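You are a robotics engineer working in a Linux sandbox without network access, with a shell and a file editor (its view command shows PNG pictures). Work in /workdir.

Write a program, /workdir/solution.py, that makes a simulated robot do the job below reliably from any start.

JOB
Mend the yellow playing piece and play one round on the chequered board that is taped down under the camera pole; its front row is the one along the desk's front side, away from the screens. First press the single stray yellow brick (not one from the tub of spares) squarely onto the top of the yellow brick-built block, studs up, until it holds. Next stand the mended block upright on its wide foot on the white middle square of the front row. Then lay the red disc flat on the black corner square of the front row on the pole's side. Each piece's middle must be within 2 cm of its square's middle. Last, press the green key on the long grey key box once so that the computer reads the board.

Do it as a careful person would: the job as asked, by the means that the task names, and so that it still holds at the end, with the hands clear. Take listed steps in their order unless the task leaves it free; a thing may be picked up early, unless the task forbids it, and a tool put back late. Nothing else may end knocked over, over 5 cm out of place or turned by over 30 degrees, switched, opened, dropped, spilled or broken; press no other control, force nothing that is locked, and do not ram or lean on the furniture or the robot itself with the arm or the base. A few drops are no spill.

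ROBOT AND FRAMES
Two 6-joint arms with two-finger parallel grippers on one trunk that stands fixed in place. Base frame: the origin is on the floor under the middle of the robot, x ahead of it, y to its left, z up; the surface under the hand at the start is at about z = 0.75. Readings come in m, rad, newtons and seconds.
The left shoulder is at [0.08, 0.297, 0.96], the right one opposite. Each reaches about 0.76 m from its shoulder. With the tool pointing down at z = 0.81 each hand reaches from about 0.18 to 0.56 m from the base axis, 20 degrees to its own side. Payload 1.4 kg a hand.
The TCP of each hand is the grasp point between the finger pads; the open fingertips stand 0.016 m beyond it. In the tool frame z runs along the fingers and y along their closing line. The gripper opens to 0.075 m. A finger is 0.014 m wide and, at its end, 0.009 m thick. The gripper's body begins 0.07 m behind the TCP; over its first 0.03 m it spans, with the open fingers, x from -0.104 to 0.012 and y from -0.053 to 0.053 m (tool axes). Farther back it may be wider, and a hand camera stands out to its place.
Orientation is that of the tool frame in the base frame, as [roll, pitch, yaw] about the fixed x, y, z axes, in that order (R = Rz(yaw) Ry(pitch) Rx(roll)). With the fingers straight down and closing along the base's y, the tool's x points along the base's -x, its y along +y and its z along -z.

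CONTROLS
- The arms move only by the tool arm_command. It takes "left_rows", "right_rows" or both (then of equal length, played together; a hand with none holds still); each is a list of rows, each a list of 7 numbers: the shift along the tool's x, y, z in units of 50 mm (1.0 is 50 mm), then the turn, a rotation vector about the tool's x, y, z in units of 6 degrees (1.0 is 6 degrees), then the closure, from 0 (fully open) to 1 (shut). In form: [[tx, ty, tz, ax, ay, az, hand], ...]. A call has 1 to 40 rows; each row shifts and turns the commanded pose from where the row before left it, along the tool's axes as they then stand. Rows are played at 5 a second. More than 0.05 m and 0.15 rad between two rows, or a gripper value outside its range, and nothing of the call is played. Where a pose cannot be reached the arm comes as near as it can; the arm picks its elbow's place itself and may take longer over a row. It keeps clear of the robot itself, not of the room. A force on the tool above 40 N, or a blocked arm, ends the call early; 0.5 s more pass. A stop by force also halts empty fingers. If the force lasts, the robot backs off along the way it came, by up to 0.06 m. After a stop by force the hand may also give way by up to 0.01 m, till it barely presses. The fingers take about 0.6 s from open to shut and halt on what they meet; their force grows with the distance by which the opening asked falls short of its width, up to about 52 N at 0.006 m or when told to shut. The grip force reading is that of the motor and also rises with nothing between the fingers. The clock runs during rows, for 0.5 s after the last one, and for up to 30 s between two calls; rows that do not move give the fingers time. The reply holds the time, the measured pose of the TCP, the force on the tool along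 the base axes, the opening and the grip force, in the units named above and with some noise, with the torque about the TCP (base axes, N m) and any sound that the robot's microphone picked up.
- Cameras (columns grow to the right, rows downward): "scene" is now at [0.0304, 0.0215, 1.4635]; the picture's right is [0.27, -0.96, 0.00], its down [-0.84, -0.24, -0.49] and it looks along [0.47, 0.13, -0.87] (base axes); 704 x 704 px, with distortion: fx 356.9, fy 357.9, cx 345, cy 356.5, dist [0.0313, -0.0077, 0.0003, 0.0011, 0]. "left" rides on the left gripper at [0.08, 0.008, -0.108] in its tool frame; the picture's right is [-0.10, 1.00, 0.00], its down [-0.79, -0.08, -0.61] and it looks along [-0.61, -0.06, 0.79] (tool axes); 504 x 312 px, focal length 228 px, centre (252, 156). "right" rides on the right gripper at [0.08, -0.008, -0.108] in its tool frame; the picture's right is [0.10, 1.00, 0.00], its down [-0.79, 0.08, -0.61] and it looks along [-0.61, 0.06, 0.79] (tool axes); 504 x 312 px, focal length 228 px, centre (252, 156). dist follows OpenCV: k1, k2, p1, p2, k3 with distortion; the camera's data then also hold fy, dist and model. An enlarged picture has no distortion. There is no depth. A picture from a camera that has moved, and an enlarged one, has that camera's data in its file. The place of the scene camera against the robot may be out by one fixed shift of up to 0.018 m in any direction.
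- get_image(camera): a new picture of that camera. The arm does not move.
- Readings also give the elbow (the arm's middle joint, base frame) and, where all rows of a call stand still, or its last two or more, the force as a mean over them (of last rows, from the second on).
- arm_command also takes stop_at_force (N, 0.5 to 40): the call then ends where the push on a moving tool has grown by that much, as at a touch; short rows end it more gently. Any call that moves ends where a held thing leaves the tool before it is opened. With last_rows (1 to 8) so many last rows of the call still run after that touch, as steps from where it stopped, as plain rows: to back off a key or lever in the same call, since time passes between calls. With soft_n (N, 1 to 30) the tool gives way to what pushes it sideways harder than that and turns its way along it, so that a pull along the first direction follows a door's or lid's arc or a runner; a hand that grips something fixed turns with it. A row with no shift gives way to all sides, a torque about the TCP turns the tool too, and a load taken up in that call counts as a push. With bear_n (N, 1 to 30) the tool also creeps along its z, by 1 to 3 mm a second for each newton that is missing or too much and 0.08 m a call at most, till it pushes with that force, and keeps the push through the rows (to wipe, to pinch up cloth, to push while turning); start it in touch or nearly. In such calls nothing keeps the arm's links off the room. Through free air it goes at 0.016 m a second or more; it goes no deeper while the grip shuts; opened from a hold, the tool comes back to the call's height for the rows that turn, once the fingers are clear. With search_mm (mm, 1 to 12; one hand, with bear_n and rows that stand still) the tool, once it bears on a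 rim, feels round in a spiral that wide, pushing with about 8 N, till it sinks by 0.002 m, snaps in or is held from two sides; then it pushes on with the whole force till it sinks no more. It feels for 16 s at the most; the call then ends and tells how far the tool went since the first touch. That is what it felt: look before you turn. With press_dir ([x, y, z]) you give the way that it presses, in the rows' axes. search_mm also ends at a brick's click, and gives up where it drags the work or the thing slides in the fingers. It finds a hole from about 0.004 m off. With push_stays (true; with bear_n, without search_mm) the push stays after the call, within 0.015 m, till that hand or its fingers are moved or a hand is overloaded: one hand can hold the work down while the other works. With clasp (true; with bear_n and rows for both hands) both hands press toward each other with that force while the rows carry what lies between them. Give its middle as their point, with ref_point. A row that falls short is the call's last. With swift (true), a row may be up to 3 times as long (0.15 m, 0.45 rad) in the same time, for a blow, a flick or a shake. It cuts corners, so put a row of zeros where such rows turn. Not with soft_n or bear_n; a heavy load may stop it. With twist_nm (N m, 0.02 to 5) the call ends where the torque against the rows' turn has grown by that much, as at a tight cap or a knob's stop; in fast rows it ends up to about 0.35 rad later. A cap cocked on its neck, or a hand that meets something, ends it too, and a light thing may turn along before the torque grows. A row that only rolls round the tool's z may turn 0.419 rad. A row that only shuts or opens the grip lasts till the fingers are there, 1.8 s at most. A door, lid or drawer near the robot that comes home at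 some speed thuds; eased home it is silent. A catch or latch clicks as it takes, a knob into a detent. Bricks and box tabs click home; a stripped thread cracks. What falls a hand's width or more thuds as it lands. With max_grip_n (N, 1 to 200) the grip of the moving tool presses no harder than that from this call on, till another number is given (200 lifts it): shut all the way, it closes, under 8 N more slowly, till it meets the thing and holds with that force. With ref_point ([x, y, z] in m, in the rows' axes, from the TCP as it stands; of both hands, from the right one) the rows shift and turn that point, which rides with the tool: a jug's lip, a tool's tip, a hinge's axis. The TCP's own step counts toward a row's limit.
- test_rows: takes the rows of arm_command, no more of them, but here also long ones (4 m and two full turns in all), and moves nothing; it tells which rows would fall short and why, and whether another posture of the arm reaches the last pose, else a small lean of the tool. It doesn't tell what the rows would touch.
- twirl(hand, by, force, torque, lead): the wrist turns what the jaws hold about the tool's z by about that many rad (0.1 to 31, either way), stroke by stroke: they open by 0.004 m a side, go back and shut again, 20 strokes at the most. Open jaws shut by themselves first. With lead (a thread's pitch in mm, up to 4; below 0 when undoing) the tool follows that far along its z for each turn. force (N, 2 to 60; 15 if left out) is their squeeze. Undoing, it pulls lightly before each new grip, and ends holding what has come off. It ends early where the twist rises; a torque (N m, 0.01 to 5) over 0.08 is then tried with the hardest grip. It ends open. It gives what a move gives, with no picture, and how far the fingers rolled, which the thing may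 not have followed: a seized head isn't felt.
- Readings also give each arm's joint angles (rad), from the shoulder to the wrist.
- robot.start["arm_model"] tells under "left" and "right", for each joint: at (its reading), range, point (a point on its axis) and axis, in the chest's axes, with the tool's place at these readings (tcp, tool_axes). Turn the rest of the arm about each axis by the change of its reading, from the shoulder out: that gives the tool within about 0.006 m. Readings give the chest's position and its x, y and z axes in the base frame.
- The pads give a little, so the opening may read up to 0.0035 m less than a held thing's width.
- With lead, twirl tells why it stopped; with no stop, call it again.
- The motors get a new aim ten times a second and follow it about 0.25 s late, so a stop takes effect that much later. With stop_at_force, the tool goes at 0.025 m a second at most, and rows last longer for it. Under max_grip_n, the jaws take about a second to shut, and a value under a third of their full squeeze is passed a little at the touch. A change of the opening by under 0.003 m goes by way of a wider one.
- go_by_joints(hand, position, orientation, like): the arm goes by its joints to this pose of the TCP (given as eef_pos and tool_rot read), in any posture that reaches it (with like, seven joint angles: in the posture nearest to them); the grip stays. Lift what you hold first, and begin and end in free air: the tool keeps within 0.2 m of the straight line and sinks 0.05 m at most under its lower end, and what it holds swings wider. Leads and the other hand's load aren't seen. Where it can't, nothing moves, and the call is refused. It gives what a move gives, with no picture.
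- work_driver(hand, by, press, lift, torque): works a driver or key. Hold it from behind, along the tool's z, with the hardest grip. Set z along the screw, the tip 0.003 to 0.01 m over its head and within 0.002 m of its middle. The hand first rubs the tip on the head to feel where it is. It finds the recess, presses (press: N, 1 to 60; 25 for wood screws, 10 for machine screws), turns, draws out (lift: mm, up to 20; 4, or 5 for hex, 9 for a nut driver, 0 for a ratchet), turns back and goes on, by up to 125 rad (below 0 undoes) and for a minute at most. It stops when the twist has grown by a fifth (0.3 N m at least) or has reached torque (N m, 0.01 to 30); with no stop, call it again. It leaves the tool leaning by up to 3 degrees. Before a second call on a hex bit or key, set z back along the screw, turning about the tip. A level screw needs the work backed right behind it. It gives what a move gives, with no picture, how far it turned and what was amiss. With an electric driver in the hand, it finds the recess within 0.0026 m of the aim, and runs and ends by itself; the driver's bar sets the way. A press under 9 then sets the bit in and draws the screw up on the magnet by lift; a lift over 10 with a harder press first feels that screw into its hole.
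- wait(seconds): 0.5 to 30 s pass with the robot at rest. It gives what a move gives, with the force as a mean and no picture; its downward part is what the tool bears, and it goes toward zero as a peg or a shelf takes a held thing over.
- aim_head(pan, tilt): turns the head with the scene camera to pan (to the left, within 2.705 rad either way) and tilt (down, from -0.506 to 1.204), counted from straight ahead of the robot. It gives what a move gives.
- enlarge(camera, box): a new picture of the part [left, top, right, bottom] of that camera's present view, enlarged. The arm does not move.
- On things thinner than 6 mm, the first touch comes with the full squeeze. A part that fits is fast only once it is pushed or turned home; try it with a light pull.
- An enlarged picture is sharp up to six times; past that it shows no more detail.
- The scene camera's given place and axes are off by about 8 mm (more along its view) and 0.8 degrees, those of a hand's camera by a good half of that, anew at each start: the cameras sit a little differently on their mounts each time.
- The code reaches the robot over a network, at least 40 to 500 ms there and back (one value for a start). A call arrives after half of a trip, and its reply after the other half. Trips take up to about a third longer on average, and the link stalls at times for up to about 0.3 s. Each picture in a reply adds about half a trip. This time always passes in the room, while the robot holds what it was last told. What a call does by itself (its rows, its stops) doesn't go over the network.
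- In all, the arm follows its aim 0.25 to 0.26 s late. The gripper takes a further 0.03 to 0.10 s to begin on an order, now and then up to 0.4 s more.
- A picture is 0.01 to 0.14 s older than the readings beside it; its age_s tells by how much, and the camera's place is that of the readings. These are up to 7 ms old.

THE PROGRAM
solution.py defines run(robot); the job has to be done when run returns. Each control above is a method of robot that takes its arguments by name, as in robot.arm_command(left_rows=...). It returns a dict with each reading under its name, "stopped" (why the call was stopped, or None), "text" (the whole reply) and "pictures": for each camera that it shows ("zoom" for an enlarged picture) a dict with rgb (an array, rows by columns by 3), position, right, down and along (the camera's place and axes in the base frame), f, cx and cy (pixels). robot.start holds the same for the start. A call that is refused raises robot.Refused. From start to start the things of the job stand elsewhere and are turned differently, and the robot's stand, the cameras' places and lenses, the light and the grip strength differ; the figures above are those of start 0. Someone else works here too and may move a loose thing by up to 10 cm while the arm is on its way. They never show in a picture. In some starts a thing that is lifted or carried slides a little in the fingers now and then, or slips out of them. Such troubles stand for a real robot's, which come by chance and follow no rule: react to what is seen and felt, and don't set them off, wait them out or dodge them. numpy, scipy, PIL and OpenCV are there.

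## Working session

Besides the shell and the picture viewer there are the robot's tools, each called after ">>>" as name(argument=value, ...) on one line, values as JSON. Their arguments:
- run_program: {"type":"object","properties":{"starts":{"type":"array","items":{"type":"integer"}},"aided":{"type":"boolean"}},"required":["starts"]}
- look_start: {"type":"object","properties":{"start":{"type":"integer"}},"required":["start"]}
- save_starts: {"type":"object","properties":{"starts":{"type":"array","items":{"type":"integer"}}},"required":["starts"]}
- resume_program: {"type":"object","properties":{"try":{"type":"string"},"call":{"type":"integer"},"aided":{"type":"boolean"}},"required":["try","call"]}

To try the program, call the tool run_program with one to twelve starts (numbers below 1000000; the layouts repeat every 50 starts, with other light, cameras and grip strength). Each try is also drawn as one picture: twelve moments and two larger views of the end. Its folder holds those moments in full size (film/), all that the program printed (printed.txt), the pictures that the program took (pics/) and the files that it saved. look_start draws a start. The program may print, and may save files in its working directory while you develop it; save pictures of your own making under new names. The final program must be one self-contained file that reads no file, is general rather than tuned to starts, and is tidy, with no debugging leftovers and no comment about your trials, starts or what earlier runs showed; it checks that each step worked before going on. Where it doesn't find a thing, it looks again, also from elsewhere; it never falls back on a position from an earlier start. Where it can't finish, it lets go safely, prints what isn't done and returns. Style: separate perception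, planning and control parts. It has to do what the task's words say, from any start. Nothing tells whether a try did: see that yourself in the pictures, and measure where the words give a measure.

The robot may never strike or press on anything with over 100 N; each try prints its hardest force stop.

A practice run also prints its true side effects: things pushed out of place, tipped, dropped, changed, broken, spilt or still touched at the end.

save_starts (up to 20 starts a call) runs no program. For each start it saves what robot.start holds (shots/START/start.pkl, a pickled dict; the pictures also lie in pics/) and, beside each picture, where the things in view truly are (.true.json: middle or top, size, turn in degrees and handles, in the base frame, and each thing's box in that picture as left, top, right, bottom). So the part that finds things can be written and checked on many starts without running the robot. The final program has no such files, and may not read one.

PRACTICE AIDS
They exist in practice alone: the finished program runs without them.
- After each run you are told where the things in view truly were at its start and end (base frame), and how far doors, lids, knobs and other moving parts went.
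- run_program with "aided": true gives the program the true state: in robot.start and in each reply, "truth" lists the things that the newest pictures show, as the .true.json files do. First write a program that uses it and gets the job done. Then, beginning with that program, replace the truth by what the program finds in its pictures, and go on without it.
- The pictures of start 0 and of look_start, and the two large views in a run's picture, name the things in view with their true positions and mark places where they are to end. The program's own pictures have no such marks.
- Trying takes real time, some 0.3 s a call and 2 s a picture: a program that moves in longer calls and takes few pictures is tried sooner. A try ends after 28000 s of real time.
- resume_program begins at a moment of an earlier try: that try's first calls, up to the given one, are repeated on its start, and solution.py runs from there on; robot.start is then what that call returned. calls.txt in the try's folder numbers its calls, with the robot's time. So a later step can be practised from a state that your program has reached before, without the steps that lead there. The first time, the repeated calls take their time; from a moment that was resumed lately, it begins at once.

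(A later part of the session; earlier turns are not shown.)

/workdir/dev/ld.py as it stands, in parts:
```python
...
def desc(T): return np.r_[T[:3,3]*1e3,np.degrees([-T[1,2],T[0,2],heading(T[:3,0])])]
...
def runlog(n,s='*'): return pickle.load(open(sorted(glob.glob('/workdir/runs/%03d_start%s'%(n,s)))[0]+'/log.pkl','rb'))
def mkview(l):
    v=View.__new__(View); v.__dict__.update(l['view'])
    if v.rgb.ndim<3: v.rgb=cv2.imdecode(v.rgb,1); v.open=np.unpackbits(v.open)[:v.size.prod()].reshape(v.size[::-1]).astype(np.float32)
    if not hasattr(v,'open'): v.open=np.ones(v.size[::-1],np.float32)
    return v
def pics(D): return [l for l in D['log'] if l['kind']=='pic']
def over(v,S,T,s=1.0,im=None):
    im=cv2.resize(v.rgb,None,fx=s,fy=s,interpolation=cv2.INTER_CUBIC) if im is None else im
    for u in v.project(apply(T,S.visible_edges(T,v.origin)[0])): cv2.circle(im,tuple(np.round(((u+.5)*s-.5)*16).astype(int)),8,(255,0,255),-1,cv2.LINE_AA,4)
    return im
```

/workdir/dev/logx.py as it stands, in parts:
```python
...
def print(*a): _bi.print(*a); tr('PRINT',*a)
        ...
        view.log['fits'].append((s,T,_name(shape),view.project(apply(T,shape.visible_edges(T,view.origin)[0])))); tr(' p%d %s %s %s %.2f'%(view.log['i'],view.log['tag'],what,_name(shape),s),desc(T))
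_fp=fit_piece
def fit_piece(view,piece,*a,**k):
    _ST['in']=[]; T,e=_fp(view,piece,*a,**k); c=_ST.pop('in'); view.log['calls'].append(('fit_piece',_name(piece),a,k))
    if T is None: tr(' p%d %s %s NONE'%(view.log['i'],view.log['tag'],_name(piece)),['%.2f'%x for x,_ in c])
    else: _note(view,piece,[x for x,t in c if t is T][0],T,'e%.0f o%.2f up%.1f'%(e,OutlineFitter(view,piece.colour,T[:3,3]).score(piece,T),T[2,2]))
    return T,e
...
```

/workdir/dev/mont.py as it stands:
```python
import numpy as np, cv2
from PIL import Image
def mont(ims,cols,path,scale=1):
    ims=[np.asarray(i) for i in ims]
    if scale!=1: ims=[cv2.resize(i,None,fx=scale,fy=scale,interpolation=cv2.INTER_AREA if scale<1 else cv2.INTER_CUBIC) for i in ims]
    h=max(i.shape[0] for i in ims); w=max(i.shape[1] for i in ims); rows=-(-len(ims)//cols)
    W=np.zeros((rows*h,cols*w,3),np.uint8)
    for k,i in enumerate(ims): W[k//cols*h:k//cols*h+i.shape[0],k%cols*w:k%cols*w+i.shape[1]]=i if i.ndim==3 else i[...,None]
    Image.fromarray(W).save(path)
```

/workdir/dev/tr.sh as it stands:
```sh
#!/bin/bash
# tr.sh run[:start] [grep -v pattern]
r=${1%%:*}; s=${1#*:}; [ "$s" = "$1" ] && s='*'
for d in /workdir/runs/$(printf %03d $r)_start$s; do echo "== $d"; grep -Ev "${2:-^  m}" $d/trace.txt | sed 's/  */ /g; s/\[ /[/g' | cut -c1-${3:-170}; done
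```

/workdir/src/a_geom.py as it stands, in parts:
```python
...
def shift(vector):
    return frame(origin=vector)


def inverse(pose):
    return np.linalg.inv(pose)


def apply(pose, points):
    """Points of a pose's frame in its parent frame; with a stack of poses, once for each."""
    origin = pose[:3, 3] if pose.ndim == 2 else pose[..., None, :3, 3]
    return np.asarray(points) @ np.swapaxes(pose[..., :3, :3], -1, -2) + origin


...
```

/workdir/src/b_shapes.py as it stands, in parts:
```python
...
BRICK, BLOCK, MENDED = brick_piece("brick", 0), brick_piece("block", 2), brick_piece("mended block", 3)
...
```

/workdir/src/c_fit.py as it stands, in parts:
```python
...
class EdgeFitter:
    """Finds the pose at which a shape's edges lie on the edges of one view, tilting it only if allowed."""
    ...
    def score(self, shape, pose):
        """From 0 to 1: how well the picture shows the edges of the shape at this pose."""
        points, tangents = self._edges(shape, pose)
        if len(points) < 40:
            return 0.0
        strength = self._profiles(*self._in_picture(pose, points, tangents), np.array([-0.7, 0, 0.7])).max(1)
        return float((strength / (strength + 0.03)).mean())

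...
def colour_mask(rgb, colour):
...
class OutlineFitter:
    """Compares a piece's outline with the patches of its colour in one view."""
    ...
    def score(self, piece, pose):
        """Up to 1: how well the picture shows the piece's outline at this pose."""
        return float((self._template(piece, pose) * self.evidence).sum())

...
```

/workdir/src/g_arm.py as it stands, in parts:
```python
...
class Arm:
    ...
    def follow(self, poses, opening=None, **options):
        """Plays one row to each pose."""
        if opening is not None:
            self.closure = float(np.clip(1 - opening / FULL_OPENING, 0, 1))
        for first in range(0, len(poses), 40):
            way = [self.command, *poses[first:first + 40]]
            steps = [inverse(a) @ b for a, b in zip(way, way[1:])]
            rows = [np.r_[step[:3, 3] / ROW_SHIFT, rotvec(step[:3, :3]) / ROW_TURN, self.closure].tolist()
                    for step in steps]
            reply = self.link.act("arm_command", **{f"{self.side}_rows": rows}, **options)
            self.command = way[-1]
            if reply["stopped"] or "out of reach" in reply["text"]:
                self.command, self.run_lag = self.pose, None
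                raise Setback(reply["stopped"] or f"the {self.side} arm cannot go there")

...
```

```bash
cd /workdir; cat > dev/seat.py <<'E'
exec(open('/workdir/dev/ld.py').read())
for spec in sys.argv[1:]:
    n,s=spec.split(':'); D=runlog(int(n),s); L=D['log']; print('==',spec)
    prev=None; last=None
    for l in L:
        if l['kind']=='move': last=l; continue
        if l['tag']=='track_piece' and l['fits'] and l['fits'][-1][2]=='BLOCK': prev=l
        if l['tag']=='sight_piece' and l['fits'] and l['fits'][-1][2]=='BRICK': print('-')
        if l['tag']=='gauge_seat' and len(l['fits'])==2:
            brick,block=l['fits'][0][1],l['fits'][1][1]; hold=inverse(l['tool'])@brick; up=shift(Z*BLOCK.height)
            a=inverse(prev['fits'][-1][1]@up)@prev['tool']@hold; b=inverse(block@up)@brick
            eye=apply(inverse(block@up),l['view']['origin']); mv=(inverse(prev['fits'][-1][1])@block)[:3,3]; hm=block[:3,:3].T@(brick[:3,3]-(prev['tool']@hold)[:3,3])
            F=last['r'].get(l['cam']+'_mean force',[0,0,0])[2]
            print('p%3d hover'%l['i'],a[:3,3]*1e3,'after',b[:3,3]*1e3,'con',(b[:2,3]-eye[:2]*b[2,3]/eye[2])*1e3,'blockmove',mv*1e3,'handmove',hm*1e3,'eye',eye[:2]/eye[2],'F%.1f'%F,last['r'].get('heard',''))
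E
python3 dev/seat.py 25:11 25:5 25:2 23:3 23:4 25:6 25:7 25:23 | sed 's/  */ /g; s/\[ /[/g'
```

```text
== 25:11
-
p 21 hover [-0.4 -1.1 2.8] after [-0.7 -1.7 -0.4] con [-0.6 -1.3] blockmove [-0.5 0.1 -0.6] handmove [-0.8 -0.3 -3.9] eye [0.1 1. ] F4.3 
p 26 hover [0.2 1.4 3.8] after [0.3 2. -1.8] con [0.5 3.8] blockmove [0. 0.2 -0.3] handmove [0.1 1.3 -5.9] eye [0.1 1. ] F2.7 
p 30 hover [0.9 -1.5 4.4] after [-0.7 -1.5 -0.1] con [-0.6 -1.3] blockmove [1. -0.3 -0.5] handmove [-0.4 0.3 -5. ] eye [0.1 1. ] F2.7 
p 34 hover [-0.5 -0.7 3.1] after [-0.5 -1.4 -0.3] con [-0.5 -1.1] blockmove [-0.1 1. -0.4] handmove [-0.1 0.5 -3.8] eye [0.1 1. ] F3.1 
p 38 hover [1.2 -0.5 2.3] after [-0.2 -1.4 -0.3] con [-0.2 -1.2] blockmove [0.9 0.4 -0.4] handmove [-0.7 -0.4 -2.9] eye [0.1 1. ] F3.0 
p 42 hover [0.3 -0.2 4.5] after [-0.6 -1.7 -0.5] con [-0.5 -1.2] blockmove [0.7 2.1 -0.5] handmove [-0.3 0.8 -5.5] eye [0.1 1. ] F4.1 
p 47 hover [1.6 0.2 2.4] after [1.5 1.2 -2. ] con [1.8 3.4] blockmove [0.6 0.4 0. ] handmove [0.2 1. -4.4] eye [0.1 1.1] F3.2 
p 51 hover [0.5 -0. 3.4] after [-0.3 -2. -0.4] con [-0.3 -1.6] blockmove [1.2 1.7 -0.5] handmove [0.4 -0.2 -4.3] eye [0.1 1. ] F3.5 
-
p 73 hover [-1.1 0.8 1.3] after [-1.3 0.3 0.2] con [-1.5 0.3] blockmove [-0.1 0.3 -0. ] handmove [-0.3 -0.4 -1.1] eye [1.2 -0.1] F2.8 
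p 78 hover [1.4 0.2 2.1] after [1.5 0.1 0.1] con [1.5 0.1] blockmove [0. 0.1 -0.4] handmove [-0.3 -0.1 -2.4] eye [1.3 -0.1] F3.3 
p 82 hover [-0.1 -0.8 4.3] after [-1.4 0.1 0.2] con [-1.6 0.1] blockmove [1.2 -1.5 -0.4] handmove [0.1 -0.9 -4.5] eye [1.2 -0.2] F3.9 
p 86 hover [0.4 -1.2 3.4] after [-1.1 -0.2 0.1] con [-1.3 -0.2] blockmove [1.3 -1.8 -0.4] handmove [-0.4 -1. -3.7] eye [1.2 -0.2] F3.8 
-
p109 hover [0. -1. 2.3] after [-0.5 -1.7 -0.3] con [-0.4 -1.5] blockmove [0.1 0.2 -0.7] handmove [-0.5 -0.5 -3.4] eye [0.1 1. ] F3.8 
p113 hover [1. 0.7 4.1] after [-0.2 -1.3 -0.3] con [-0.2 -1. ] blockmove [0.8 0.3 -0.4] handmove [-0.2 -1.4 -4.8] eye [0.1 1. ] F4.2 
p117 hover [0.4 0.9 2.9] after [0.6 1.1 -0.3] con [0.6 1.3] blockmove [-0.1 0.3 -0.2] handmove [0. 0.8 -3.5] eye [0.1 1. ] F4.4 
p121 hover [-0.5 -0. 3.3] after [-0.3 -1.8 -0.5] con [-0.3 -1.3] blockmove [-0.5 2.2 -0. ] handmove [-0.4 0.6 -3.9] eye [0.1 1. ] F4.5 
p127 hover [0.8 2.2 1.5] after [0.8 2.1 -1.8] con [1.1 4. ] blockmove [-0.3 -0. -0.2] handmove [-0.3 0.1 -3.5] eye [0.1 1. ] F3.3 
p131 hover [-1.5 -1.6 2.8] after [-0.4 -2. -0.3] con [-0.3 -1.6] blockmove [-1.3 -0.1 -0.2] handmove [-0.2 -0.3 -3.3] eye [0.1 1. ] F3.9 
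p135 hover [-0.6 -1. 4.8] after [-0.6 -1.6 -0.5] con [-0.6 -1.2] blockmove [0.1 0.7 -0.6] handmove [-0. 0.3 -5.8] eye [0.1 1. ] F4.6 
-
p155 hover [-0.9 0.1 2.6] after [-1. 0.1 0.3] con [-1.4 0.1] blockmove [0.3 -0.1 -0.2] handmove [-0.2 -0.2 -2.5] eye [1.3 -0.2] F4.8 
p159 hover [-0.3 -0.1 4. ] after [-0.3 -0.5 0.5] con [-1. -0.5] blockmove [0.1 -0. -0.5] handmove [-0.3 -0.5 -3.9] eye [1.3 -0.1] F5.0 
p163 hover [0.9 -0.4 4.1] after [-0.8 -0.4 0.4] con [-1.3 -0.3] blockmove [2.2 0.1 -0.3] handmove [0.2 0. -4. ] eye [1.3 -0.1] F4.0 
p169 hover [2.5 0.2 2.7] after [1.6 0. 0.4] con [1.2 0.1] blockmove [-0.3 0. -0.7] handmove [-0.7 -0.3 -3. ] eye [1.2 -0.1] F4.1 
p175 hover [1. -0.3 3.4] after [1.3 0.8 0. ] con [1.3 0.8] blockmove [0.1 -0.1 -0.1] handmove [0.4 0.8 -3.5] eye [1.3 -0.1] F5.0 
-
p194 hover [-0.4 -0.8 1. ] after [-0.7 -1.2 -0.3] con [-0.7 -0.9] blockmove [0.3 -0.2 -0.1] handmove [-0.1 -0.2 -1.4] eye [0.1 0.9] F3.4 
p199 hover [1.3 0.7 4.2] after [1.6 0.8 -0. ] con [1.6 0.9] blockmove [0.2 0.1 -0.4] handmove [0.5 1. -4.6] eye [0.1 0.9] F4.2 
p203 hover [-0.6 -0.2 3.2] after [-0.5 -1.8 -0.2] con [-0.4 -1.5] blockmove [0.1 1.2 -0.2] handmove [0.2 -0.1 -3.7] eye [0.1 1. ] F4.5 
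p207 hover [-0.5 -0. 3.9] after [-0.4 -1.7 -0.2] con [-0.4 -1.5] blockmove [0.3 0.8 -0.2] handmove [0.4 -0.8 -4.3] eye [0.1 1. ] F4.1 
p211 hover [0. 1.1 4.5] after [-0.7 -1.3 -0.6] con [-0.6 -0.8] blockmove [0.2 0.8 -0.4] handmove [-0.6 -1.1 -5.5] eye [0.1 0.9] F5.1 
p212 hover [0.2 1.9 5.1] after [-0.2 -0.9 -1. ] con [-0.1 0. ] blockmove [-0.1 2.3 -2.5] handmove [-0.6 0.6 -8.6] eye [0.1 0.9] F14.2 snap
== 25:5
-
p 23 hover [-0.1 -0.5 1.7] after [-0. -1.3 0.2] con [-0.1 -1.6] blockmove [0.4 0.3 -0.1] handmove [0.3 -0.5 -1.5] eye [0.1 1.2] F1.8 
p 29 hover [1. 0.4 4.8] after [0.3 -1.1 0.1] con [0.3 -1.3] blockmove [0.8 1.2 -0.2] handmove [0. -0.1 -4.9] eye [0.1 1.2] F2.4 
p 33 hover [0.2 3.2 3. ] after [0.3 2.3 -0.8] con [0.4 3.3] blockmove [0.1 0. 0.2] handmove [0.2 -0.7 -3.6] eye [0.1 1.2] F2.8 
p 40 hover [-0.2 -1. 1.7] after [-0. -1.6 0.6] con [-0.1 -2.4] blockmove [0.1 -0. -0.3] handmove [0.3 -0.7 -1.4] eye [0.1 1.2] F2.1 
-
p 60 hover [-0.1 -0.8 4.3] after [0.3 0.1 0.4] con [0.7 0. ] blockmove [-1.4 -0.9 -0.4] handmove [-0.5 -0.2 -4.2] eye [-1. 0.1] F3.2 
p 61 hover [-0.2 -0.8 4.3] after [0.3 -0.1 -0.7] con [-0.4 -0. ] blockmove [-0.6 0.4 -3.8] handmove [0.1 0.8 -8.8] eye [-1. 0.1] F15.2 snap
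== 25:2
-
p 36 hover [0.1 0.1 2.2] after [0.8 0.2 -1.8] con [0.7 -1. ] blockmove [-0.7 0.1 0.3] handmove [-0. -0.5 -3.7] eye [-0.1 -0.7] F3.8 
p 43 hover [-0.7 -0.1 4.4] after [-0.1 1.4 -0.8] con [-0.2 0.9] blockmove [-1.2 -0.7 -0.3] handmove [-0.6 0.2 -5.5] eye [-0.1 -0.7] F3.4 
p 44 hover [-0.7 -0.9 5.2] after [-1.2 1.3 -2.2] con [-1.3 -0.2] blockmove [-0.9 0.4 -1.3] handmove [-1.6 1.1 -8.8] eye [-0.1 -0.7] F16.4 
p 48 hover [1.2 -0.2 2.4] after [0.6 1.6 -1.3] con [0.5 0.8] blockmove [-0.4 -1.1 0.2] handmove [-0.9 0.3 -3.5] eye [-0.1 -0.7] F3.3 
p 52 hover [-0.3 -0.9 3. ] after [-0.6 -0.5 -1.6] con [-0.7 -1.6] blockmove [-0.4 0.3 0. ] handmove [-0.8 0.2 -4.6] eye [-0.1 -0.7] F3.8 
p 57 hover [0.3 0.8 3.4] after [-0.3 1.5 -0.8] con [-0.4 0.9] blockmove [-0.8 -0.1 0.1] handmove [-1.5 0.2 -4. ] eye [-0.1 -0.7] F2.9 
p 61 hover [1.1 0.1 3.3] after [-0.1 1.6 -1. ] con [-0.2 0.9] blockmove [-0.6 -0.6 -0. ] handmove [-1.8 0.6 -4.3] eye [-0.1 -0.7] F3.0 
p 62 hover [0.8 -0.1 3.4] after [-1.4 1.8 -3. ] con [-1.5 -0.2] blockmove [-0.1 0.2 -1.3] handmove [-2.7 0.6 -7.7] eye [-0.1 -0.7] F15.3 
-
p 82 hover [0.4 0.2 1.1] after [-1.9 -0.6 -1.2] con [-1.2 -0.7] blockmove [0.7 0. -0.3] handmove [-1.6 -0.6 -2.5] eye [0.6 -0.1] F3.0 
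p 86 hover [-0.3 -0.6 4.4] after [-1.8 -0.1 -1. ] con [-1.2 -0.2] blockmove [0.4 -1.1 -0.2] handmove [-1. -0.4 -5.6] eye [0.6 -0.1] F3.4 
p 90 hover [0.7 1.7 1.6] after [-1.9 1. -1.8] con [-0.8 0.9] blockmove [1.5 0.1 -0. ] handmove [-0.9 -0.5 -3.5] eye [0.6 -0.1] F2.9 
p 96 hover [2.1 -1. 4.9] after [3.3 -0.4 -2.2] con [4.9 -0.5] blockmove [-0.4 -0.2 -0.5] handmove [-0. 0.7 -7.4] eye [0.7 -0.1] F3.7 
p100 hover [-0.2 1.1 1.8] after [-2. 0.8 -1.3] con [-1.2 0.7] blockmove [0.3 -0.7 -0.1] handmove [-1.3 -0.7 -3.1] eye [0.6 -0.1] F2.5 
p104 hover [0.9 -1. 2.4] after [0.6 -0.3 -0.7] con [1. -0.4] blockmove [-0.1 0.7 -0.2] handmove [-0.5 0.4 -3.4] eye [0.6 -0.1] F2.3 
p105 hover [2.7 -1. 4.7] after [1.3 -0.9 -0.6] con [1.7 -0.9] blockmove [-1.6 1.4 -1.4] handmove [-2.9 0.2 -6.9] eye [0.6 -0.1] F15.6 
p109 hover [-0.8 0.4 3.4] after [-1.3 1.2 -1.8] con [-0.1 1.1] blockmove [0.7 -0.8 0. ] handmove [-0. 0.2 -5.1] eye [0.7 -0.1] F2.5 
p113 hover [-0.7 0.5 1.7] after [-1.7 0.3 -0.8] con [-1.2 0.3] blockmove [-0.2 0.1 0. ] handmove [-0.7 -0. -2.5] eye [0.6 -0.1] F3.0 
p120 hover [-0.4 -0.8 1.6] after [-1.3 -0. -0.7] con [-0.8 -0.1] blockmove [0.1 -0.8 -0.3] handmove [-0.6 -0. -2.6] eye [0.6 -0.1] F2.4 
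p121 hover [2.4 -0.7 5.2] after [1.1 0.1 1.3] con [0.3 0.2] blockmove [-0.6 0.1 -0.7] handmove [-1.6 1. -4.7] eye [0.6 -0.1] F14.4 snap
== 23:3
-
p 22 hover [0.9 -0.5 2.2] after [-1.6 -0.2 -0.7] con [-1.1 -0.3] blockmove [0.4 -1.3 0.1] handmove [-1.3 -1.1 -2.8] eye [0.6 -0.1] F4.0 
p 27 hover [1.1 0.7 3.8] after [1.4 1.3 -0.6] con [1.8 1.2] blockmove [-0.4 0.1 -0. ] handmove [0.5 0.7 -4.5] eye [0.6 -0.1] F4.4 
p 31 hover [0.8 -0.9 4.4] after [1.2 -0.3 -0.3] con [1.4 -0.3] blockmove [-0.4 -0. -0.3] handmove [0.5 0.5 -5.1] eye [0.6 -0.1] F5.0 
p 35 hover [-0.7 -1.1 5.3] after [-1.4 -0.3 -0.7] con [-1. -0.3] blockmove [-0.5 -2.2 -0.4] handmove [-0.3 -1.2 -6.3] eye [0.6 -0.1] F5.2 
p 40 hover [-0.8 -1. 4. ] after [-1.2 -0.1 -1. ] con [-0.6 -0.2] blockmove [-0.1 -0.9 0. ] handmove [-0.1 0.3 -5. ] eye [0.6 -0.1] F4.0 
p 41 hover [-1. 0. 3.5] after [-1.5 1.1 -3.6] con [0.6 0.9] blockmove [-0.9 0.2 -1.3] handmove [-0.4 1.3 -8.5] eye [0.6 -0.1] F15.6 
p 45 hover [1.2 -0.2 4. ] after [0.2 -1.1 -0.6] con [0.5 -1.1] blockmove [-0.3 -0.3 -0.1] handmove [-0.9 -1.3 -4.8] eye [0.6 -0.1] F4.3 
p 49 hover [0.4 1. 2.8] after [-1.7 0.8 -1.3] con [-1. 0.7] blockmove [0.3 -1. -0.2] handmove [-1.5 -1.1 -4.3] eye [0.6 -0.1] F4.2 
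p 53 hover [0.7 0.3 4.7] after [-1.2 0.1 -0.7] con [-0.8 0. ] blockmove [1.1 -0.1 -0.3] handmove [-0.6 -0.3 -5.7] eye [0.6 -0.1] F5.3 
p 54 hover [-0.2 0. 3.6] after [-2.2 -0.1 -3. ] con [-0.4 -0.3] blockmove [0.2 0.3 -1. ] handmove [-1.1 0.2 -7.6] eye [0.6 -0.1] F13.8 snap
== 23:4
-
p 23 hover [1.1 0.4 3.8] after [-1. -0.2 -0.1] con [-0.9 -0.2] blockmove [1.2 -0.5 0.2] handmove [-0.9 -0.9 -3.7] eye [0.6 -0.1] F2.9 
p 27 hover [1.1 0.1 4. ] after [-0.9 -0.1 -0.2] con [-0.7 -0.2] blockmove [1.4 -1.1 -0.1] handmove [-0.5 -0.8 -4.4] eye [0.6 -0.1] F2.8 
p 32 hover [1.2 0. 3.9] after [0.7 -0.8 0. ] con [0.7 -0.8] blockmove [0.3 -0.5 -0.3] handmove [-0. -1.4 -4.1] eye [0.6 -0.1] F3.0 
p 36 hover [1.1 -0.2 3.3] after [0.9 -0.3 -0.1] con [1. -0.3] blockmove [-0. -0.1 0. ] handmove [-0. -0.3 -3.4] eye [0.7 -0.1] F3.2 
p 41 hover [-0.3 0.2 2.5] after [-0.7 -0.2 -0.1] con [-0.6 -0.2] blockmove [-0.6 -0.1 -0.2] handmove [-0.8 -0.4 -2.8] eye [0.6 -0.1] F3.1 
p 42 hover [-0.5 0.4 2.3] after [-1.2 -0. -1.4] con [-0.3 -0.1] blockmove [-0.3 0. -1.6] handmove [-0.6 -0.6 -5.4] eye [0.6 -0.1] F14.2 snap
== 25:6
-
p 19 hover [0.3 0.3 3.3] after [-1. 0. -0.2] con [-0.9 0. ] blockmove [0.9 -1.1 -0.1] handmove [-0.5 -1.4 -3.6] eye [0.6 -0.1] F3.4 
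p 24 hover [0.9 0.9 2.8] after [-1. -0. -0.4] con [-0.8 -0.1] blockmove [2.4 -0.2 -0.2] handmove [0.3 -1. -3.4] eye [0.6 -0.1] F2.9 
p 25 hover [0.5 0.8 2.3] after [-1.7 0. -2.2] con [-0.4 -0.2] blockmove [1.8 0.3 -1.9] handmove [-0.2 -0.6 -6.4] eye [0.6 -0.1] F15.2 snap
== 25:7
-
p 23 hover [-1.7 -0.3 5.4] after [-0.1 -0.8 0.5] con [0.2 -0.8] blockmove [-1.4 -0. -0.3] handmove [-0.4 -0.4 -5.2] eye [-0.6 0. ] F5.5 
p 27 hover [0.5 0.2 1.8] after [1.1 -0.5 -0.8] con [0.7 -0.5] blockmove [-0.3 -0.3 -0.3] handmove [-0.2 -0.8 -2.9] eye [-0.6 0. ] F3.7 
p 28 hover [0.7 -0. 1.6] after [1.7 -0. -2.4] con [0.4 0.1] blockmove [0.8 1.8 -1.7] handmove [0.9 1.2 -5.7] eye [-0.6 0. ] F13.6 snap
== 25:23
-
p 23 hover [0.2 0.3 4.5] after [-0.4 -0.9 -2.3] con [1. -1.] blockmove [0.4 0.3 -0.1] handmove [0.2 -0.9 -6.9] eye [0.6 -0. ] F2.0 
p 31 hover [-0.3 0.9 2. ] after [-1.6 0. -1.8] con [-0.5 -0. ] blockmove [1.4 0. -0.3] handmove [-0.1 -0.7 -4.1] eye [0.6 -0. ] F2.3 
p 32 hover [-1.3 0.8 0.8] after [-3.4 0.3 -4.7] con [-0.8 0.1] blockmove [0.2 1.1 -2.3] handmove [-1. 0.3 -7.7] eye [0.5 -0. ] F14.4 snap
```

```bash
cd /workdir; dev/tr.sh 25:7 zzz | awk '/SNAP/{f=1} f' | grep -B5 "PRINT Setb" | grep -v "find_pieces \(BR\|BL\|ME\|DI\|e\)" | head -30;  dev/tr.sh 25:34 zzz | grep -E -B6 "PRINT Setb" | grep -v "find_pieces \(BR\|BL\|ME\|DI\|e\)"| head -70; python3 - <<'E'
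exec(open('/workdir/dev/ld.py').read())
for s in (7,34):
  for l in runlog(25,s)['log']:
    if l['kind']=='move' and 'out of reach' in l['r']['text']: t=l['r']['text']; i=t.index('out of reach'); print(s,l['r']['time'],len(list(l['args'].values())[0]),t[max(0,i-120):i+200].replace('\n',' ')); 
E
```

```text
 m122 l travel<pick_up t222 [225. -41.3 822.8] lag [26.7 25.4 10.1] F0.6 op63.0 
 p50 sight_piece e81 o0.94 up1.0 DISC 0.88 [203.6 -65. 758.3 -5.1 -0.1 2.6]
 m125 l pick_up<pick_up t224 [264.1 -15.8 828.5] lag [-39.7 -27.2 -5.1] F-0.9 op63.0 
 m126 l run_in<pick_up t226 [219. -59.9 793.5] lag [45.5 40.6 37.7] F1.9 op63.0 
 m127 l run_in<pick_up t228 [215.9 -61.1 792.4] lag [-4.2 -0.3 -3.6] F1.5 op63.0 
PRINT Setback: the left arm cannot go there
 m128 l rise<recover t229 [212.6 -56.7 798.3] lag [3.3 -4.4 -5.9] F-1.8 op63.0 
PRINT Setback: the left arm cannot go there
--
 m138 l travel<pick_up t258 [227.4 -43. 832.8] lag [24.3 27.1 0.1] F1.0 op63.0 
 p56 sight_piece e79 o0.93 up1.0 DISC 0.88 [203.9 -65.7 758.4 -5.2 -0.2 1.9]
 m141 l pick_up<pick_up t260 [264.9 -23.7 838.8] lag [-40.5 -19.2 -15.4] F0.2 op63.0 
 m142 l run_in<pick_up t263 [220. -61.6 791.2] lag [45.1 40.8 40.2] F1.3 op63.0 
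 m143 l run_in<pick_up t264 [214. -59.9 788.4] lag [-2.2 4.2 -9.6] F-2.0 op63.0 
PRINT Setback: the left arm cannot go there
--
 m152 l travel<pick_up t293 [254.2 -12.7 836. ] lag [5.8 392.7 134. ] F-0.5 op63.0 
 m153 l travel<pick_up t294 [226. -40.7 826. ] lag [25.7 24.8 6.9] F0.9 op63.0 
 p62 sight_piece e81 o0.94 up1.0 DISC 0.88 [203.9 -65. 758.3 -5. -0.2 -0.6]
 m156 l pick_up<pick_up t297 [267.5 -21.7 833.8] lag [-43.1 -21.3 -10.4] F0.5 op63.0 
 m157 l run_in<pick_up t299 [217.7 -58.5 791.9] lag [48.7 35.4 39.4] F2.3 op63.0 
PRINT Setback: the left arm cannot go there
plan_transfer left m-0.10 w16 hold [0. 40.5 0. ] goal [178. 88.8 778.8 -0. 0. -66.8]
plan_transfer left m-0.57 w32 hold [0. -28.6 102.2] goal [320.7 206.6 750. -0. 0. 180. ]
 m72 l travel<pick_up t140 [320. 106.7 908.2] lag [-60. 93.3 -28.2] F-0.7 op29.9 
 m73 l travel<pick_up t142 [326.2 97. 831.2] lag [-3.7 7. 76.7] F2.7 op29.9 
 p26 sight_piece e68 o0.70 up1.0 BRICK 0.78 [317.7 109.4 753.1 0.6 -1. 28.8]
 m76 l pick_up<pick_up t144 [311.3 103. 826.1] lag [14.4 -2.6 1.8] F-2.3 op29.9 
PRINT Setback: the left arm cannot go there
--
 m99 l sink<pick_up t191 [312.6 114.9 765. ] lag [-1.9 0.3 -6. ] F2.6 op45.8 
 m100 l set_opening<pick_up t193 [312.9 114.6 764.6] lag [-2.2 0.6 -5.6] F1.9 op30.1 
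 m101 l rise<pick_up t195 [311.7 117. 805.7] lag [-1. -1.8 -46.7] F-3.5 op30.1 
 p38 gauge_hold edges BRICK 0.86 [316.3 105.8 788.2 5.8 3. 22.5]
gauge_hold [-6. -1.7 -20.3 -0. 48.3 90. ]
 m103 l travel<carry_over t199 [267. 104.3 807.4] lag [45.9 10.3 -2.8] F-1.6 op30.1 
PRINT Setback: the left arm cannot go there
--
 m146 r rise<pick_up t292 [309.4 123.5 804.6] lag [-0.4 1.2 -37.7] F-2.5 op30.5 
 p49 gauge_hold edges BRICK 0.69 [310.2 123.5 784.7 0. -1.4 32.6]
 p49 gauge_hold e93 o0.92 up1.0 BRICK 0.69 [310.2 123.5 784.7 0. -1.4 32.6]
gauge_hold [2.9 -0.2 -19.7 -0. -7.7 90. ]
 m148 r travel<carry_over t302 [211.3 50.3 815.3] lag [99.8 77.1 -1.4] F-0.7 op30.5 
 m149 r travel<carry_over t304 [211.4 50.1 815.3] lag [-0. 0.1 4.1] F-0.5 op30.5 
PRINT Setback: the right arm cannot go there
--
 m193 l sink<pick_up t392 [310.8 119.6 766.8] lag [-3.4 2.6 -6.5] F2.5 op46.0 
 m194 l set_opening<pick_up t393 [310.9 120. 766.9] lag [-3.5 2.2 -6.6] F2.0 op30.4 
 m195 l rise<pick_up t395 [310.9 120.4 806.9] lag [-3.5 1.8 -46.6] F-3.1 op30.4 
 p61 gauge_hold edges BRICK 0.76 [315.6 111. 787.7 -0.2 -0.1 28.4]
gauge_hold [-4.1 -0.4 -21.5 0. 36.4 90. ]
 m197 l travel<carry_over t401 [204.1 92.6 824.9] lag [106.8 27.4 -18. ] F0.9 op30.4 
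PRINT Setback: the left arm cannot go there
--
 m241 r set_opening<pick_up t494 [311.1 126. 774.6] lag [-0.3 -1.6 -10.7] F1.4 op30.4 
 m242 r rise<pick_up t496 [309.7 122.8 810.1] lag [1.1 1.6 -46.2] F-2.2 op30.4 
 p72 gauge_hold edges BRICK 0.68 [309.7 125. 789.6 0.9 -2.2 30.6]
 p72 gauge_hold BRICK NONE ['0.50', '0.40', '0.48']
gauge_hold [3.2 -0.2 -20.4 0. -3.3 -90. ]
 m244 r travel<carry_over t500 [261.3 126.5 818.6] lag [49.8 -0.5 -4. ] F-1.2 op30.4 
PRINT Setback: the right arm cannot go there
--
plan_transfer left m-0.25 w16 hold [0. 40.5 -0. ] goal [177.8 88.4 778.8 0. 0. -66.8]
plan_transfer None
 m265 l travel<pick_up t556 [327.3 100.7 829.9] lag [-67.3 99.3 50.1] F3.7 op29.8 
 m266 l travel<pick_up t557 [327.2 100.6 829.9] lag [-0.1 4. -2. ] F2.0 op29.8 
 p80 sight_piece e54 o0.63 up1.0 BRICK 0.77 [318.9 112.1 752.9 0.5 -0.7 20.2]
 m269 l pick_up<pick_up t559 [318. 104.4 824.5] lag [9.1 0.2 3.4] F-0.9 op29.8 
PRINT Setback: the left arm cannot go there
 m270 l rise<recover t560 [318. 104.4 824.5] lag [0. 0. 0.] F-1.0 op29.8 
PRINT Setback: the left arm cannot go there
 m271 l rise<recover t561 [318. 104.4 824.5] lag [0. 0. 0.] F-1.8 op29.8 
PRINT Setback: the left arm cannot go there
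 m272 l rise<recover t562 [317.7 105.2 827.4] lag [0.3 -0.8 -2.9] F-1.8 op29.8 
PRINT Setback: the left arm cannot go there
--
plan_transfer right m-0.31 w32 hold [-0. -9.9 90. ] goal [178.5 89. 778.8 0. 0. -67. ]
plan_transfer left m-0.54 w32 hold [0. -28.6 102.2] goal [285.7 206.5 750. -0. 0. 0. ]
 m284 l travel<park t598 [258. 379.2 969.7] lag [2. -179.2 -89.7] F-2.2 op74.8 
 m285 r travel<pick_up t606 [329.9 102.4 838.2] lag [-69.9 -482.4 131.8] F0.3 op45.4 
 p88 sight_piece e100 o0.93 up1.0 BRICK 0.69 [314. 124. 756.2 0.4 -4.7 23.3]
 m288 r pick_up<pick_up t608 [312.7 114.9 832.3] lag [23.4 -9. -1.5] F-1.3 op45.4 
PRINT Setback: the right arm cannot go there
--
find_pieces block [178.3 88.7 750. -0. 0. 113.3]
plan_transfer left m-0.35 w16 hold [-0. 40.5 0. ] goal [178.3 88.7 778.8 -0. 0. -66.7]
plan_transfer left m-0.57 w32 hold [0. -28.6 102.2] goal [285.7 206.5 750. -0. 0. 0. ]
 m299 l travel<pick_up t644 [328. 101.6 835. ] lag [-68. 98.4 45. ] F3.1 op30.0 
 m300 l travel<pick_up t645 [327.9 101.7 835. ] lag [-0.9 2.9 -7.1] F1.9 op30.0 
 p96 sight_piece BRICK NONE ['0.56']
PRINT Setback: the brick is not where it was
--
7 227.8 8  0.0 left_joint angles: [0.918, 0.648, 0.0, 1.855, 0.625, 0.728, -1.682] left_elbow: [0.1672, 0.1588, 1.1712] left hand out of reach, approached as far as the arm can: row 3 (row 3: the arm would meet the robot's body; short by 0.003 m and 0.0 rad) right_eef_pos: [0.2611, -0.3784, 0.969] right_tool_rot: [-3.14, -0.002,
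7 229.0 9  0.0 left_joint angles: [0.918, 0.635, 0.0, 1.848, 0.672, 0.728, -1.681] left_elbow: [0.1677, 0.1593, 1.1728] left hand out of reach, approached as far as the arm can: row 2 (row 2: the arm would meet the robot's body; short by 0.004 m and 0.0 rad) right_eef_pos: [0.2611, -0.3783, 0.969] right_tool_rot: [-3.14, -0.002,
7 264.1 8  0.0 left_joint angles: [0.922, 0.665, 0.0, 1.843, 0.644, 0.728, -1.702] left_elbow: [0.1718, 0.1567, 1.1685] left hand out of reach, approached as far as the arm can: row 4 (row 4: the arm would meet the robot's body; short by 0.006 m and 0.017 rad) right_eef_pos: [0.2611, -0.3783, 0.9691] right_tool_rot: [-3.14, -0.0
7 298.8 8 : 0.0 left_joint angles: [0.916, 0.679, 0.0, 1.796, 0.73, 0.744, -1.782] left_elbow: [0.1726, 0.1514, 1.1674] left hand out of reach, approached as far as the arm can: row 6 (row 6: the arm would meet the robot's body; short by 0.003 m and 0.0 rad) right_eef_pos: [0.261, -0.3783, 0.9692] right_tool_rot: [-3.14, -0.002,
34 143.5 3 ce: 0.1 left_joint angles: [0.941, 0.3, 0.0, 2.222, 0.501, 2.358, 1.384] left_elbow: [0.1187, 0.2205, 1.2128] left hand out of reach, approached as far as the arm can: row 1 (row 1: the arm would meet the robot's body; short by 0.003 m and 0.0 rad) right_eef_pos: [0.2616, -0.381, 0.9691] right_tool_rot: [-3.14, 0.0, 2.
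34 198.7 40  58.8 left_joint angles: [0.614, 0.035, 0.0, 2.667, -0.15, 1.321, -0.017] left_elbow: [0.083, 0.2829, 1.2273] left hand out of reach, approached as far as the arm can: row 9 (row 9: the arm would meet the robot's body; short by 0.006 m and 0.052 rad) right_eef_pos: [0.2615, -0.381, 0.9695] right_tool_rot: [-3.142, 0.00
34 303.7 33 8.9 right_joint angles: [1.218, 0.637, 0.0, 1.644, 0.78, 1.59, -0.426] right_elbow: [0.122, -0.1342, 1.1735] right hand out of reach, approached as far as the arm can: row 3 (row 3: the arm would meet the robot's body; short by 0.001 m and 0.07 rad) right joints allow a turn about the tool's z of: [2.618, 0.0] chest po
34 401.3 32 59.5 left_joint angles: [0.745, 0.199, 0.0, 2.286, 0.791, 0.995, -1.785] left_elbow: [0.1163, 0.2528, 1.2193] left hand out of reach, approached as far as the arm can: row 26 (row 26: the arm would meet the robot's body; short by 0.005 m and 0.052 rad) right_eef_pos: [0.2648, -0.3799, 0.9717] right_tool_rot: [3.129, 0.
34 500.0 25 0 right_joint angles: [1.25, 0.871, 0.0, 1.241, 0.995, 1.644, -1.497] right_elbow: [0.1283, -0.0888, 1.1302] right hand out of reach, approached as far as the arm can: row 11 (row 11: the arm would meet the robot's body; short by 0.004 m and 0.035 rad) right joints allow a turn about the tool's z of: [3.665, -0.524] ch
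34 558.7 3 e: 0.0 left_joint angles: [0.901, 0.239, 0.0, 2.314, 0.304, 2.297, 1.141] left_elbow: [0.1087, 0.234, 1.2147] left hand out of reach, approached as far as the arm can: row 1 (row 1: the arm would meet the robot's body; short by 0.01 m and 0.017 rad) right_eef_pos: [0.2623, -0.3819, 0.9743] right_tool_rot: [-3.129, -0.0
34 559.7 9 e: 0.1 left_joint angles: [0.901, 0.239, 0.0, 2.314, 0.304, 2.297, 1.141] left_elbow: [0.1087, 0.234, 1.2147] left hand out of reach, approached as far as the arm can: row 1 (row 1: the arm would meet the robot's body; short by 0.009 m and 0.0 rad) right_eef_pos: [0.2623, -0.3819, 0.9743] right_tool_rot: [-3.129, -0.00
34 560.6 9 e: 0.1 left_joint angles: [0.901, 0.239, 0.0, 2.314, 0.304, 2.297, 1.141] left_elbow: [0.1087, 0.234, 1.2147] left hand out of reach, approached as far as the arm can: row 1 (row 1: the arm would meet the robot's body; short by 0.009 m and 0.0 rad) right_eef_pos: [0.2623, -0.3819, 0.9743] right_tool_rot: [-3.129, -0.00
34 561.6 9 e: 0.0 left_joint angles: [0.899, 0.229, 0.0, 2.314, 0.314, 2.297, 1.141] left_elbow: [0.1113, 0.2363, 1.215] left hand out of reach, approached as far as the arm can: row 1 (row 1: the arm would meet the robot's body; short by 0.005 m and 0.0 rad) right_eef_pos: [0.2622, -0.3819, 0.9743] right_tool_rot: [-3.129, -0.00
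34 608.2 4 .0 right_joint angles: [0.902, 0.763, 0.0, 1.401, 0.878, 1.45, 2.049] right_elbow: [0.1825, -0.1419, 1.1539] right hand out of reach, approached as far as the arm can: row 2 (row 2: joint 6 at its end (1 is at the shoulder); short by 0.009 m and 0.017 rad) right joints allow a turn about the tool's z of: [0.0, -4.189] 
34 696.5 30  59.2 left_joint angles: [0.712, 0.239, 0.0, 2.267, 0.84, 0.949, -1.892] left_elbow: [0.1229, 0.2452, 1.2186] left hand out of reach, approached as far as the arm can: row 24 (row 24: the arm would meet the robot's body; short by 0.003 m and 0.035 rad) right_eef_pos: [0.2568, -0.3797, 0.9703] right_tool_rot: [3.119, 0.
34 776.6 4 .1 right_joint angles: [0.86, 0.784, 0.0, 1.342, 0.908, 1.438, 2.053] right_elbow: [0.1947, -0.1442, 1.1452] right hand out of reach, approached as far as the arm can: row 1 (row 1: joint 6 at its end (1 is at the shoulder); short by 0.007 m and 0.017 rad) right joints allow a turn about the tool's z of: [0.0, -4.189] 
34 831.2 30  58.5 left_joint angles: [0.712, 0.246, 0.0, 2.271, 0.822, 0.949, -1.881] left_elbow: [0.1219, 0.245, 1.2163] left hand out of reach, approached as far as the arm can: row 24 (row 24: the arm would meet the robot's body; short by 0.005 m and 0.035 rad) right_eef_pos: [0.2618, -0.3797, 0.9708] right_tool_rot: [3.142, -0
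34 932.4 27  right_joint angles: [1.227, 0.867, 0.0, 1.251, 1.014, 1.557, -1.482] right_elbow: [0.1328, -0.0913, 1.1297] right hand out of reach, approached as far as the arm can: row 13 (row 13: the arm would meet the robot's body; short by 0.007 m and 0.07 rad) right joints allow a turn about the tool's z of: [3.665, -0.524] che
```

```bash
cd /workdir; dev/tr.sh 25:2 zzz | grep -E -B7 "PRINT Setb"; dev/tr.sh 25:11 zzz | grep -E -B7 "PRINT Setback: the (mended|disc)" ; dev/tr.sh 25:2 | grep plan_tr;  dev/tr.sh 25:11 | grep -E "plan_tr|^find_p"
```

```text
 p62 gauge_seat e193 o0.94 up1.0 BLOCK 0.70 [315.8 83.4 749.1 1.1 3.9 149.6]
gauge_seat [1.5 0.2 -3. 2.8 -1.3 2.2]
 m159 l press_home<mend t253 [321.1 82.1 796.4] lag [-19.8 4.7 -30.6] F1.4 op30.2 
 m160 l rise<brick_holds t255 [319.8 84. 810.4] lag [-3. 0.1 -18.1] F-2.3 op30.2 
 p63 gauge_hold edges BRICK 0.70 [317.6 82.8 790.3 3.3 1.4 -28.3]
gauge_hold [2.4 -0.2 -20.1 0. 1.3 90. ]
 p64 track_piece BLOCK NONE ['0.37']
PRINT Setback: the block is not where it was
 p216 find_pieces e119 o0.87 up-0.4 BLOCK 0.68 [329.2 166.9 790.2 -9.5 52. -79.6]
 p216 find_pieces e244 o0.94 up1.0 MENDED 0.69 [348.7 173.2 751.1 0. 0. 98. ]
 p217 find_pieces e81 o0.95 up1.0 DISC 0.89 [293.7 94.6 766.3 0. -0. -0. ]
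find_pieces mended block [349.2 173.4 750. -0. -0. 98. ]; disc [299.7 96.8 750. -0. 0. -0. ]
plan_transfer left m0.81 w16 hold [0. 43.9 180. ] goal [647. 15.9 753. -0. 0. 149.3]
 m550 l travel<pick_up t800 [349.5 177.7 846.9] lag [-89.5 202.3 123.1] F2.5 op29.4 
 p219 sight_piece MENDED NONE ['0.55']
PRINT Setback: the mended block is not where it was
--
 m596 r travel<pick_up t883 [304.7 85.5 823.3] lag [40. -56.7 17.5] F0.3 op63.0 
 p237 sight_piece e70 o0.93 up1.0 DISC 0.84 [320.1 66.9 750.7 -3.2 0.4 2.5]
 m599 r pick_up<pick_up t885 [323.5 60.3 827.3] lag [-19.6 29.3 -3.1] F0.5 op63.0 
 m600 r run_in<pick_up t886 [326.7 63.2 783. ] lag [-2. -2.6 42.3] F1.7 op63.0 
 m601 r run_in<pick_up t888 [327. 62.3 778.2] lag [-1. -0.8 0.1] F1.6 op63.0 
 m602 r run_in<pick_up t891 [324.7 59.4 775.6] lag [-0.5 0.2 -4. ] F1.8 op63.0 
 p238 track_piece DISC NONE ['0.86']
PRINT Setback: the disc is not where it was
plan_transfer right m-0.04 w32 hold [-0. -5. -90.] goal [195.6 72.4 778.8 0. 0. 106.4]
plan_transfer left m0.94 w32 hold [0. -28.6 90. ] goal [325.7 59.5 750. -0. 0. 150. ]
plan_transfer left m1.16 w16 hold [0. -0. -180.] goal [326.1 109.5 750. -0. 0. -150. ]
plan_transfer left m1.19 w32 hold [-0. 0. 90.] goal [306.2 50.4 778.8 -0. 0. -34.2]
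plan_transfer left m1.19 w16 hold [-0. -0. -180.] goal [304.9 61.9 778.8 -0. 0. 105.9]
plan_transfer left m1.12 w16 hold [-0. 14.8 180. ] goal [517.1 111.3 753. 0. 0. 164.6]
plan_transfer left m1.09 w49 hold [0. 24.2 62.4] goal [516.7 47.3 753. 0. 0. -0.4]
find_pole [-0. -152. -0.]
find_pieces block [432.5 126.2 750. -0. 0. 77.8]; brick [552.3 205.7 750. -0. 0. 44.8]; disc [299.8 96.8 750. -0. 0. -0. ]
plan_transfer left m1.11 w32 hold [-0. 14.8 90. ] goal [432.5 126.2 778.8 -0. 0. 77.8]
find_pieces block [403.6 144.4 750. -0. 0. 78.8]; brick [553.3 205.7 750. -0. 0. 44.6]; disc [299.7 96.8 750. -0. 0. -0. ]
plan_transfer left m1.10 w16 hold [0. 19.6 -0. ] goal [403.6 144.4 778.8 -0. 0. -101.2]
find_pieces block [393.5 156.5 750. -0. 0. 88.5]; brick [550. 205.9 750. -0. 0. 43.6]; disc [299.7 96.8 750. -0. 0. -0. ]
plan_transfer left m1.02 w32 hold [-0. 14.8 90. ] goal [393.5 156.5 778.8 -0. 0. 88.5]
find_pieces block [370.4 164. 750. -0. -0. 93.9]; brick [550. 205.4 750. -0. 0. 43.5]; disc [299.7 96.8 750. -0. 0. -0.1]
plan_transfer left m1.01 w16 hold [0. 19.6 -0. ] goal [370.4 164. 778.8 -0. -0. -86.1]
find_pieces block [363.1 169.9 750. -0. 0. 96.9]; brick [545.6 205.8 750. -0. 0. 43.1]; disc [299.7 96.8 750. -0. 0. -0.1]
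plan_transfer left m0.93 w32 hold [-0. 14.8 90. ] goal [363.1 169.9 778.8 -0. 0. 96.9]
find_pieces mended block [349.2 173.4 750. -0. -0. 98. ]; disc [299.7 96.8 750. -0. 0. -0. ]
plan_transfer left m0.81 w16 hold [0. 43.9 180. ] goal [647. 15.9 753. -0. 0. 149.3]
find_pieces mended block [349.2 173.4 750. -0. 0. 97.8]; disc [299.7 96.8 750. -0. 0. -0.1]
plan_transfer left m0.80 w32 hold [0. 43.9 90. ] goal [647. 15.9 753. -0. 0. 59.3]
find_pieces mended block [649.3 13. 753. -0. -0. 58.9]; disc [299.8 96.9 750. -0. 0. -0.3]
plan_transfer right m1.03 w49 hold [0. 36.8 -113.9] goal [605.3 -33.1 753. -0. 0. -105.7]
find_pieces mended block [649.3 13. 753. -0. 0. 58.9]; disc [299.8 96.9 750. -0. 0. 0.1]
plan_transfer right m1.03 w49 hold [0. 36.8 -66.1] goal [605.3 -33.1 753. -0. 0. -45.7]
find_pieces mended block [649.4 13.1 753. -0. -0. 58.9]; disc [609. -36.1 753. -0. 0. -0.3]
find_pieces mended block [649.2 13. 753. -0. -0. 58.8]; disc [609. -36.1 753. -0. -0. 1.3]
```

```bash
cd /workdir; python3 dev/w.py 25:11 218,219,237,238 4 0.63; cp dev/m1.png dev/m2.png; python3 dev/w.py 25:2 61,62,63,64 4 0.63; python3 -c "
import cv2,numpy as np
a,b=cv2.imread('/workdir/dev/m2.png'),cv2.imread('/workdir/dev/m1.png'); cv2.imwrite('/workdir/dev/m1.png',np.r_[a,b])"
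```

```text
(no output)
```

View /workdir/dev/m1.png

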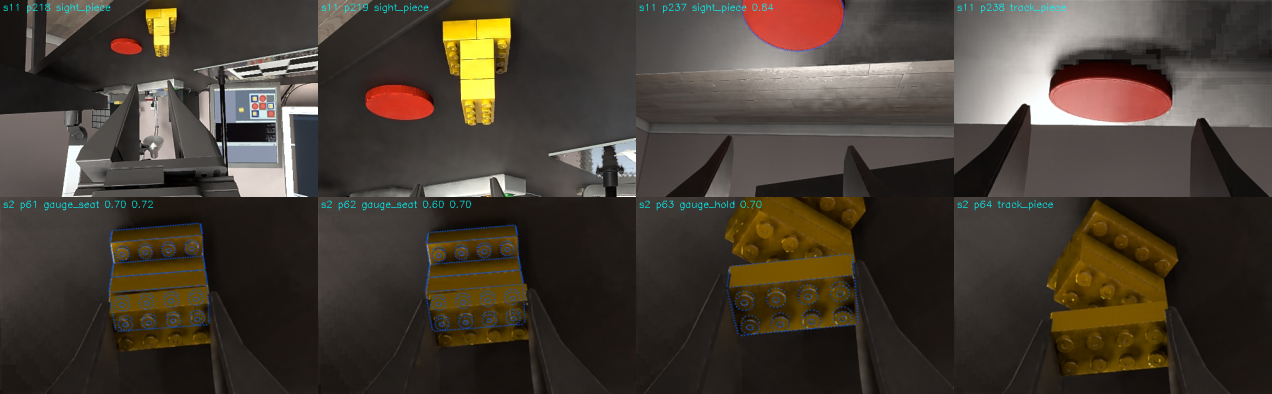

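```bash
cd /workdir; cat > dev/rp.py <<'E'
# rp.py run:start:pic ... : replay the logged fit_piece calls, draw the outcome to m1.png
exec(open('/workdir/dev/ld.py').read())
ims=[]
for spec in sys.argv[1:]:
    n,s,k=spec.split(':'); l=pics(runlog(int(n),s))[int(k)]; v=mkview(l)
    for what,name,a,kw in l['calls']:
        if what!='fit_piece': continue
        piece=globals()[name]; S=[]; _s=EdgeFitter.search
        def search(self,*a,**k): r=_s(self,*a,**k); S.append((r,OutlineFitter(self.view,piece.colour,r[1][:3,3]).score(piece,r[1]))); return r
        EdgeFitter.search=search; T,e=fit_piece(v,piece,*a,**kw); EdgeFitter.search=_s
        print(spec,name,'guess',desc(a[0][len(a[0])//2]),None if T is None else desc(T))
        for (sc,T),o in S: print('   %.2f o%.2f'%(sc,o),desc(T)); ims.append(over(v,piece,T)[...,::-1].copy() if 0 else over(v,piece,T))
        ims.append(np.repeat(colour_mask(v.rgb,piece.colour)[...,None]*255,3,2))
mont(ims,3,'/workdir/dev/m1.png',0.8)
E
python3 dev/rp.py 25:11:219 25:11:238; python3 - <<'E'
exec(open('/workdir/dev/ld.py').read())
v=mkview(pics(runlog(25,11))[238]); print(v.rgb[150:190:10,200:330:25])
E
```

```text
25:11:219 MENDED guess [367.2 151.7 750.   -0.   -0.   98. ] None
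   0.55 o0.61 [369.  139.1 748.5   6.4  -2.5  96.8]
25:11:238 DISC guess [320.1  66.9 750.7  -3.2   0.4   2.5] None
   0.86 o0.46 [319.3  69.3 749.2  -3.1   0.5  24.4]
[[[214 132 123]
  [210 127 119]
  [206 117 109]
  [195  96  87]
  [189  81  72]
  [188  76  67]]

 [[218 136 130]
  [213 132 125]
  [203 117 110]
  [196  97  88]
  [189  81  72]
  [191  77  65]]

 [[220 141 133]
  [216 133 125]
  [203 121 114]
  [193  94  86]
  [188  82  73]
  [189  78  66]]

 [[223 146 138]
  [221 140 132]
  [211 126 117]
  [197  94  86]
  [192  81  72]
  [198  89  78]]]
```

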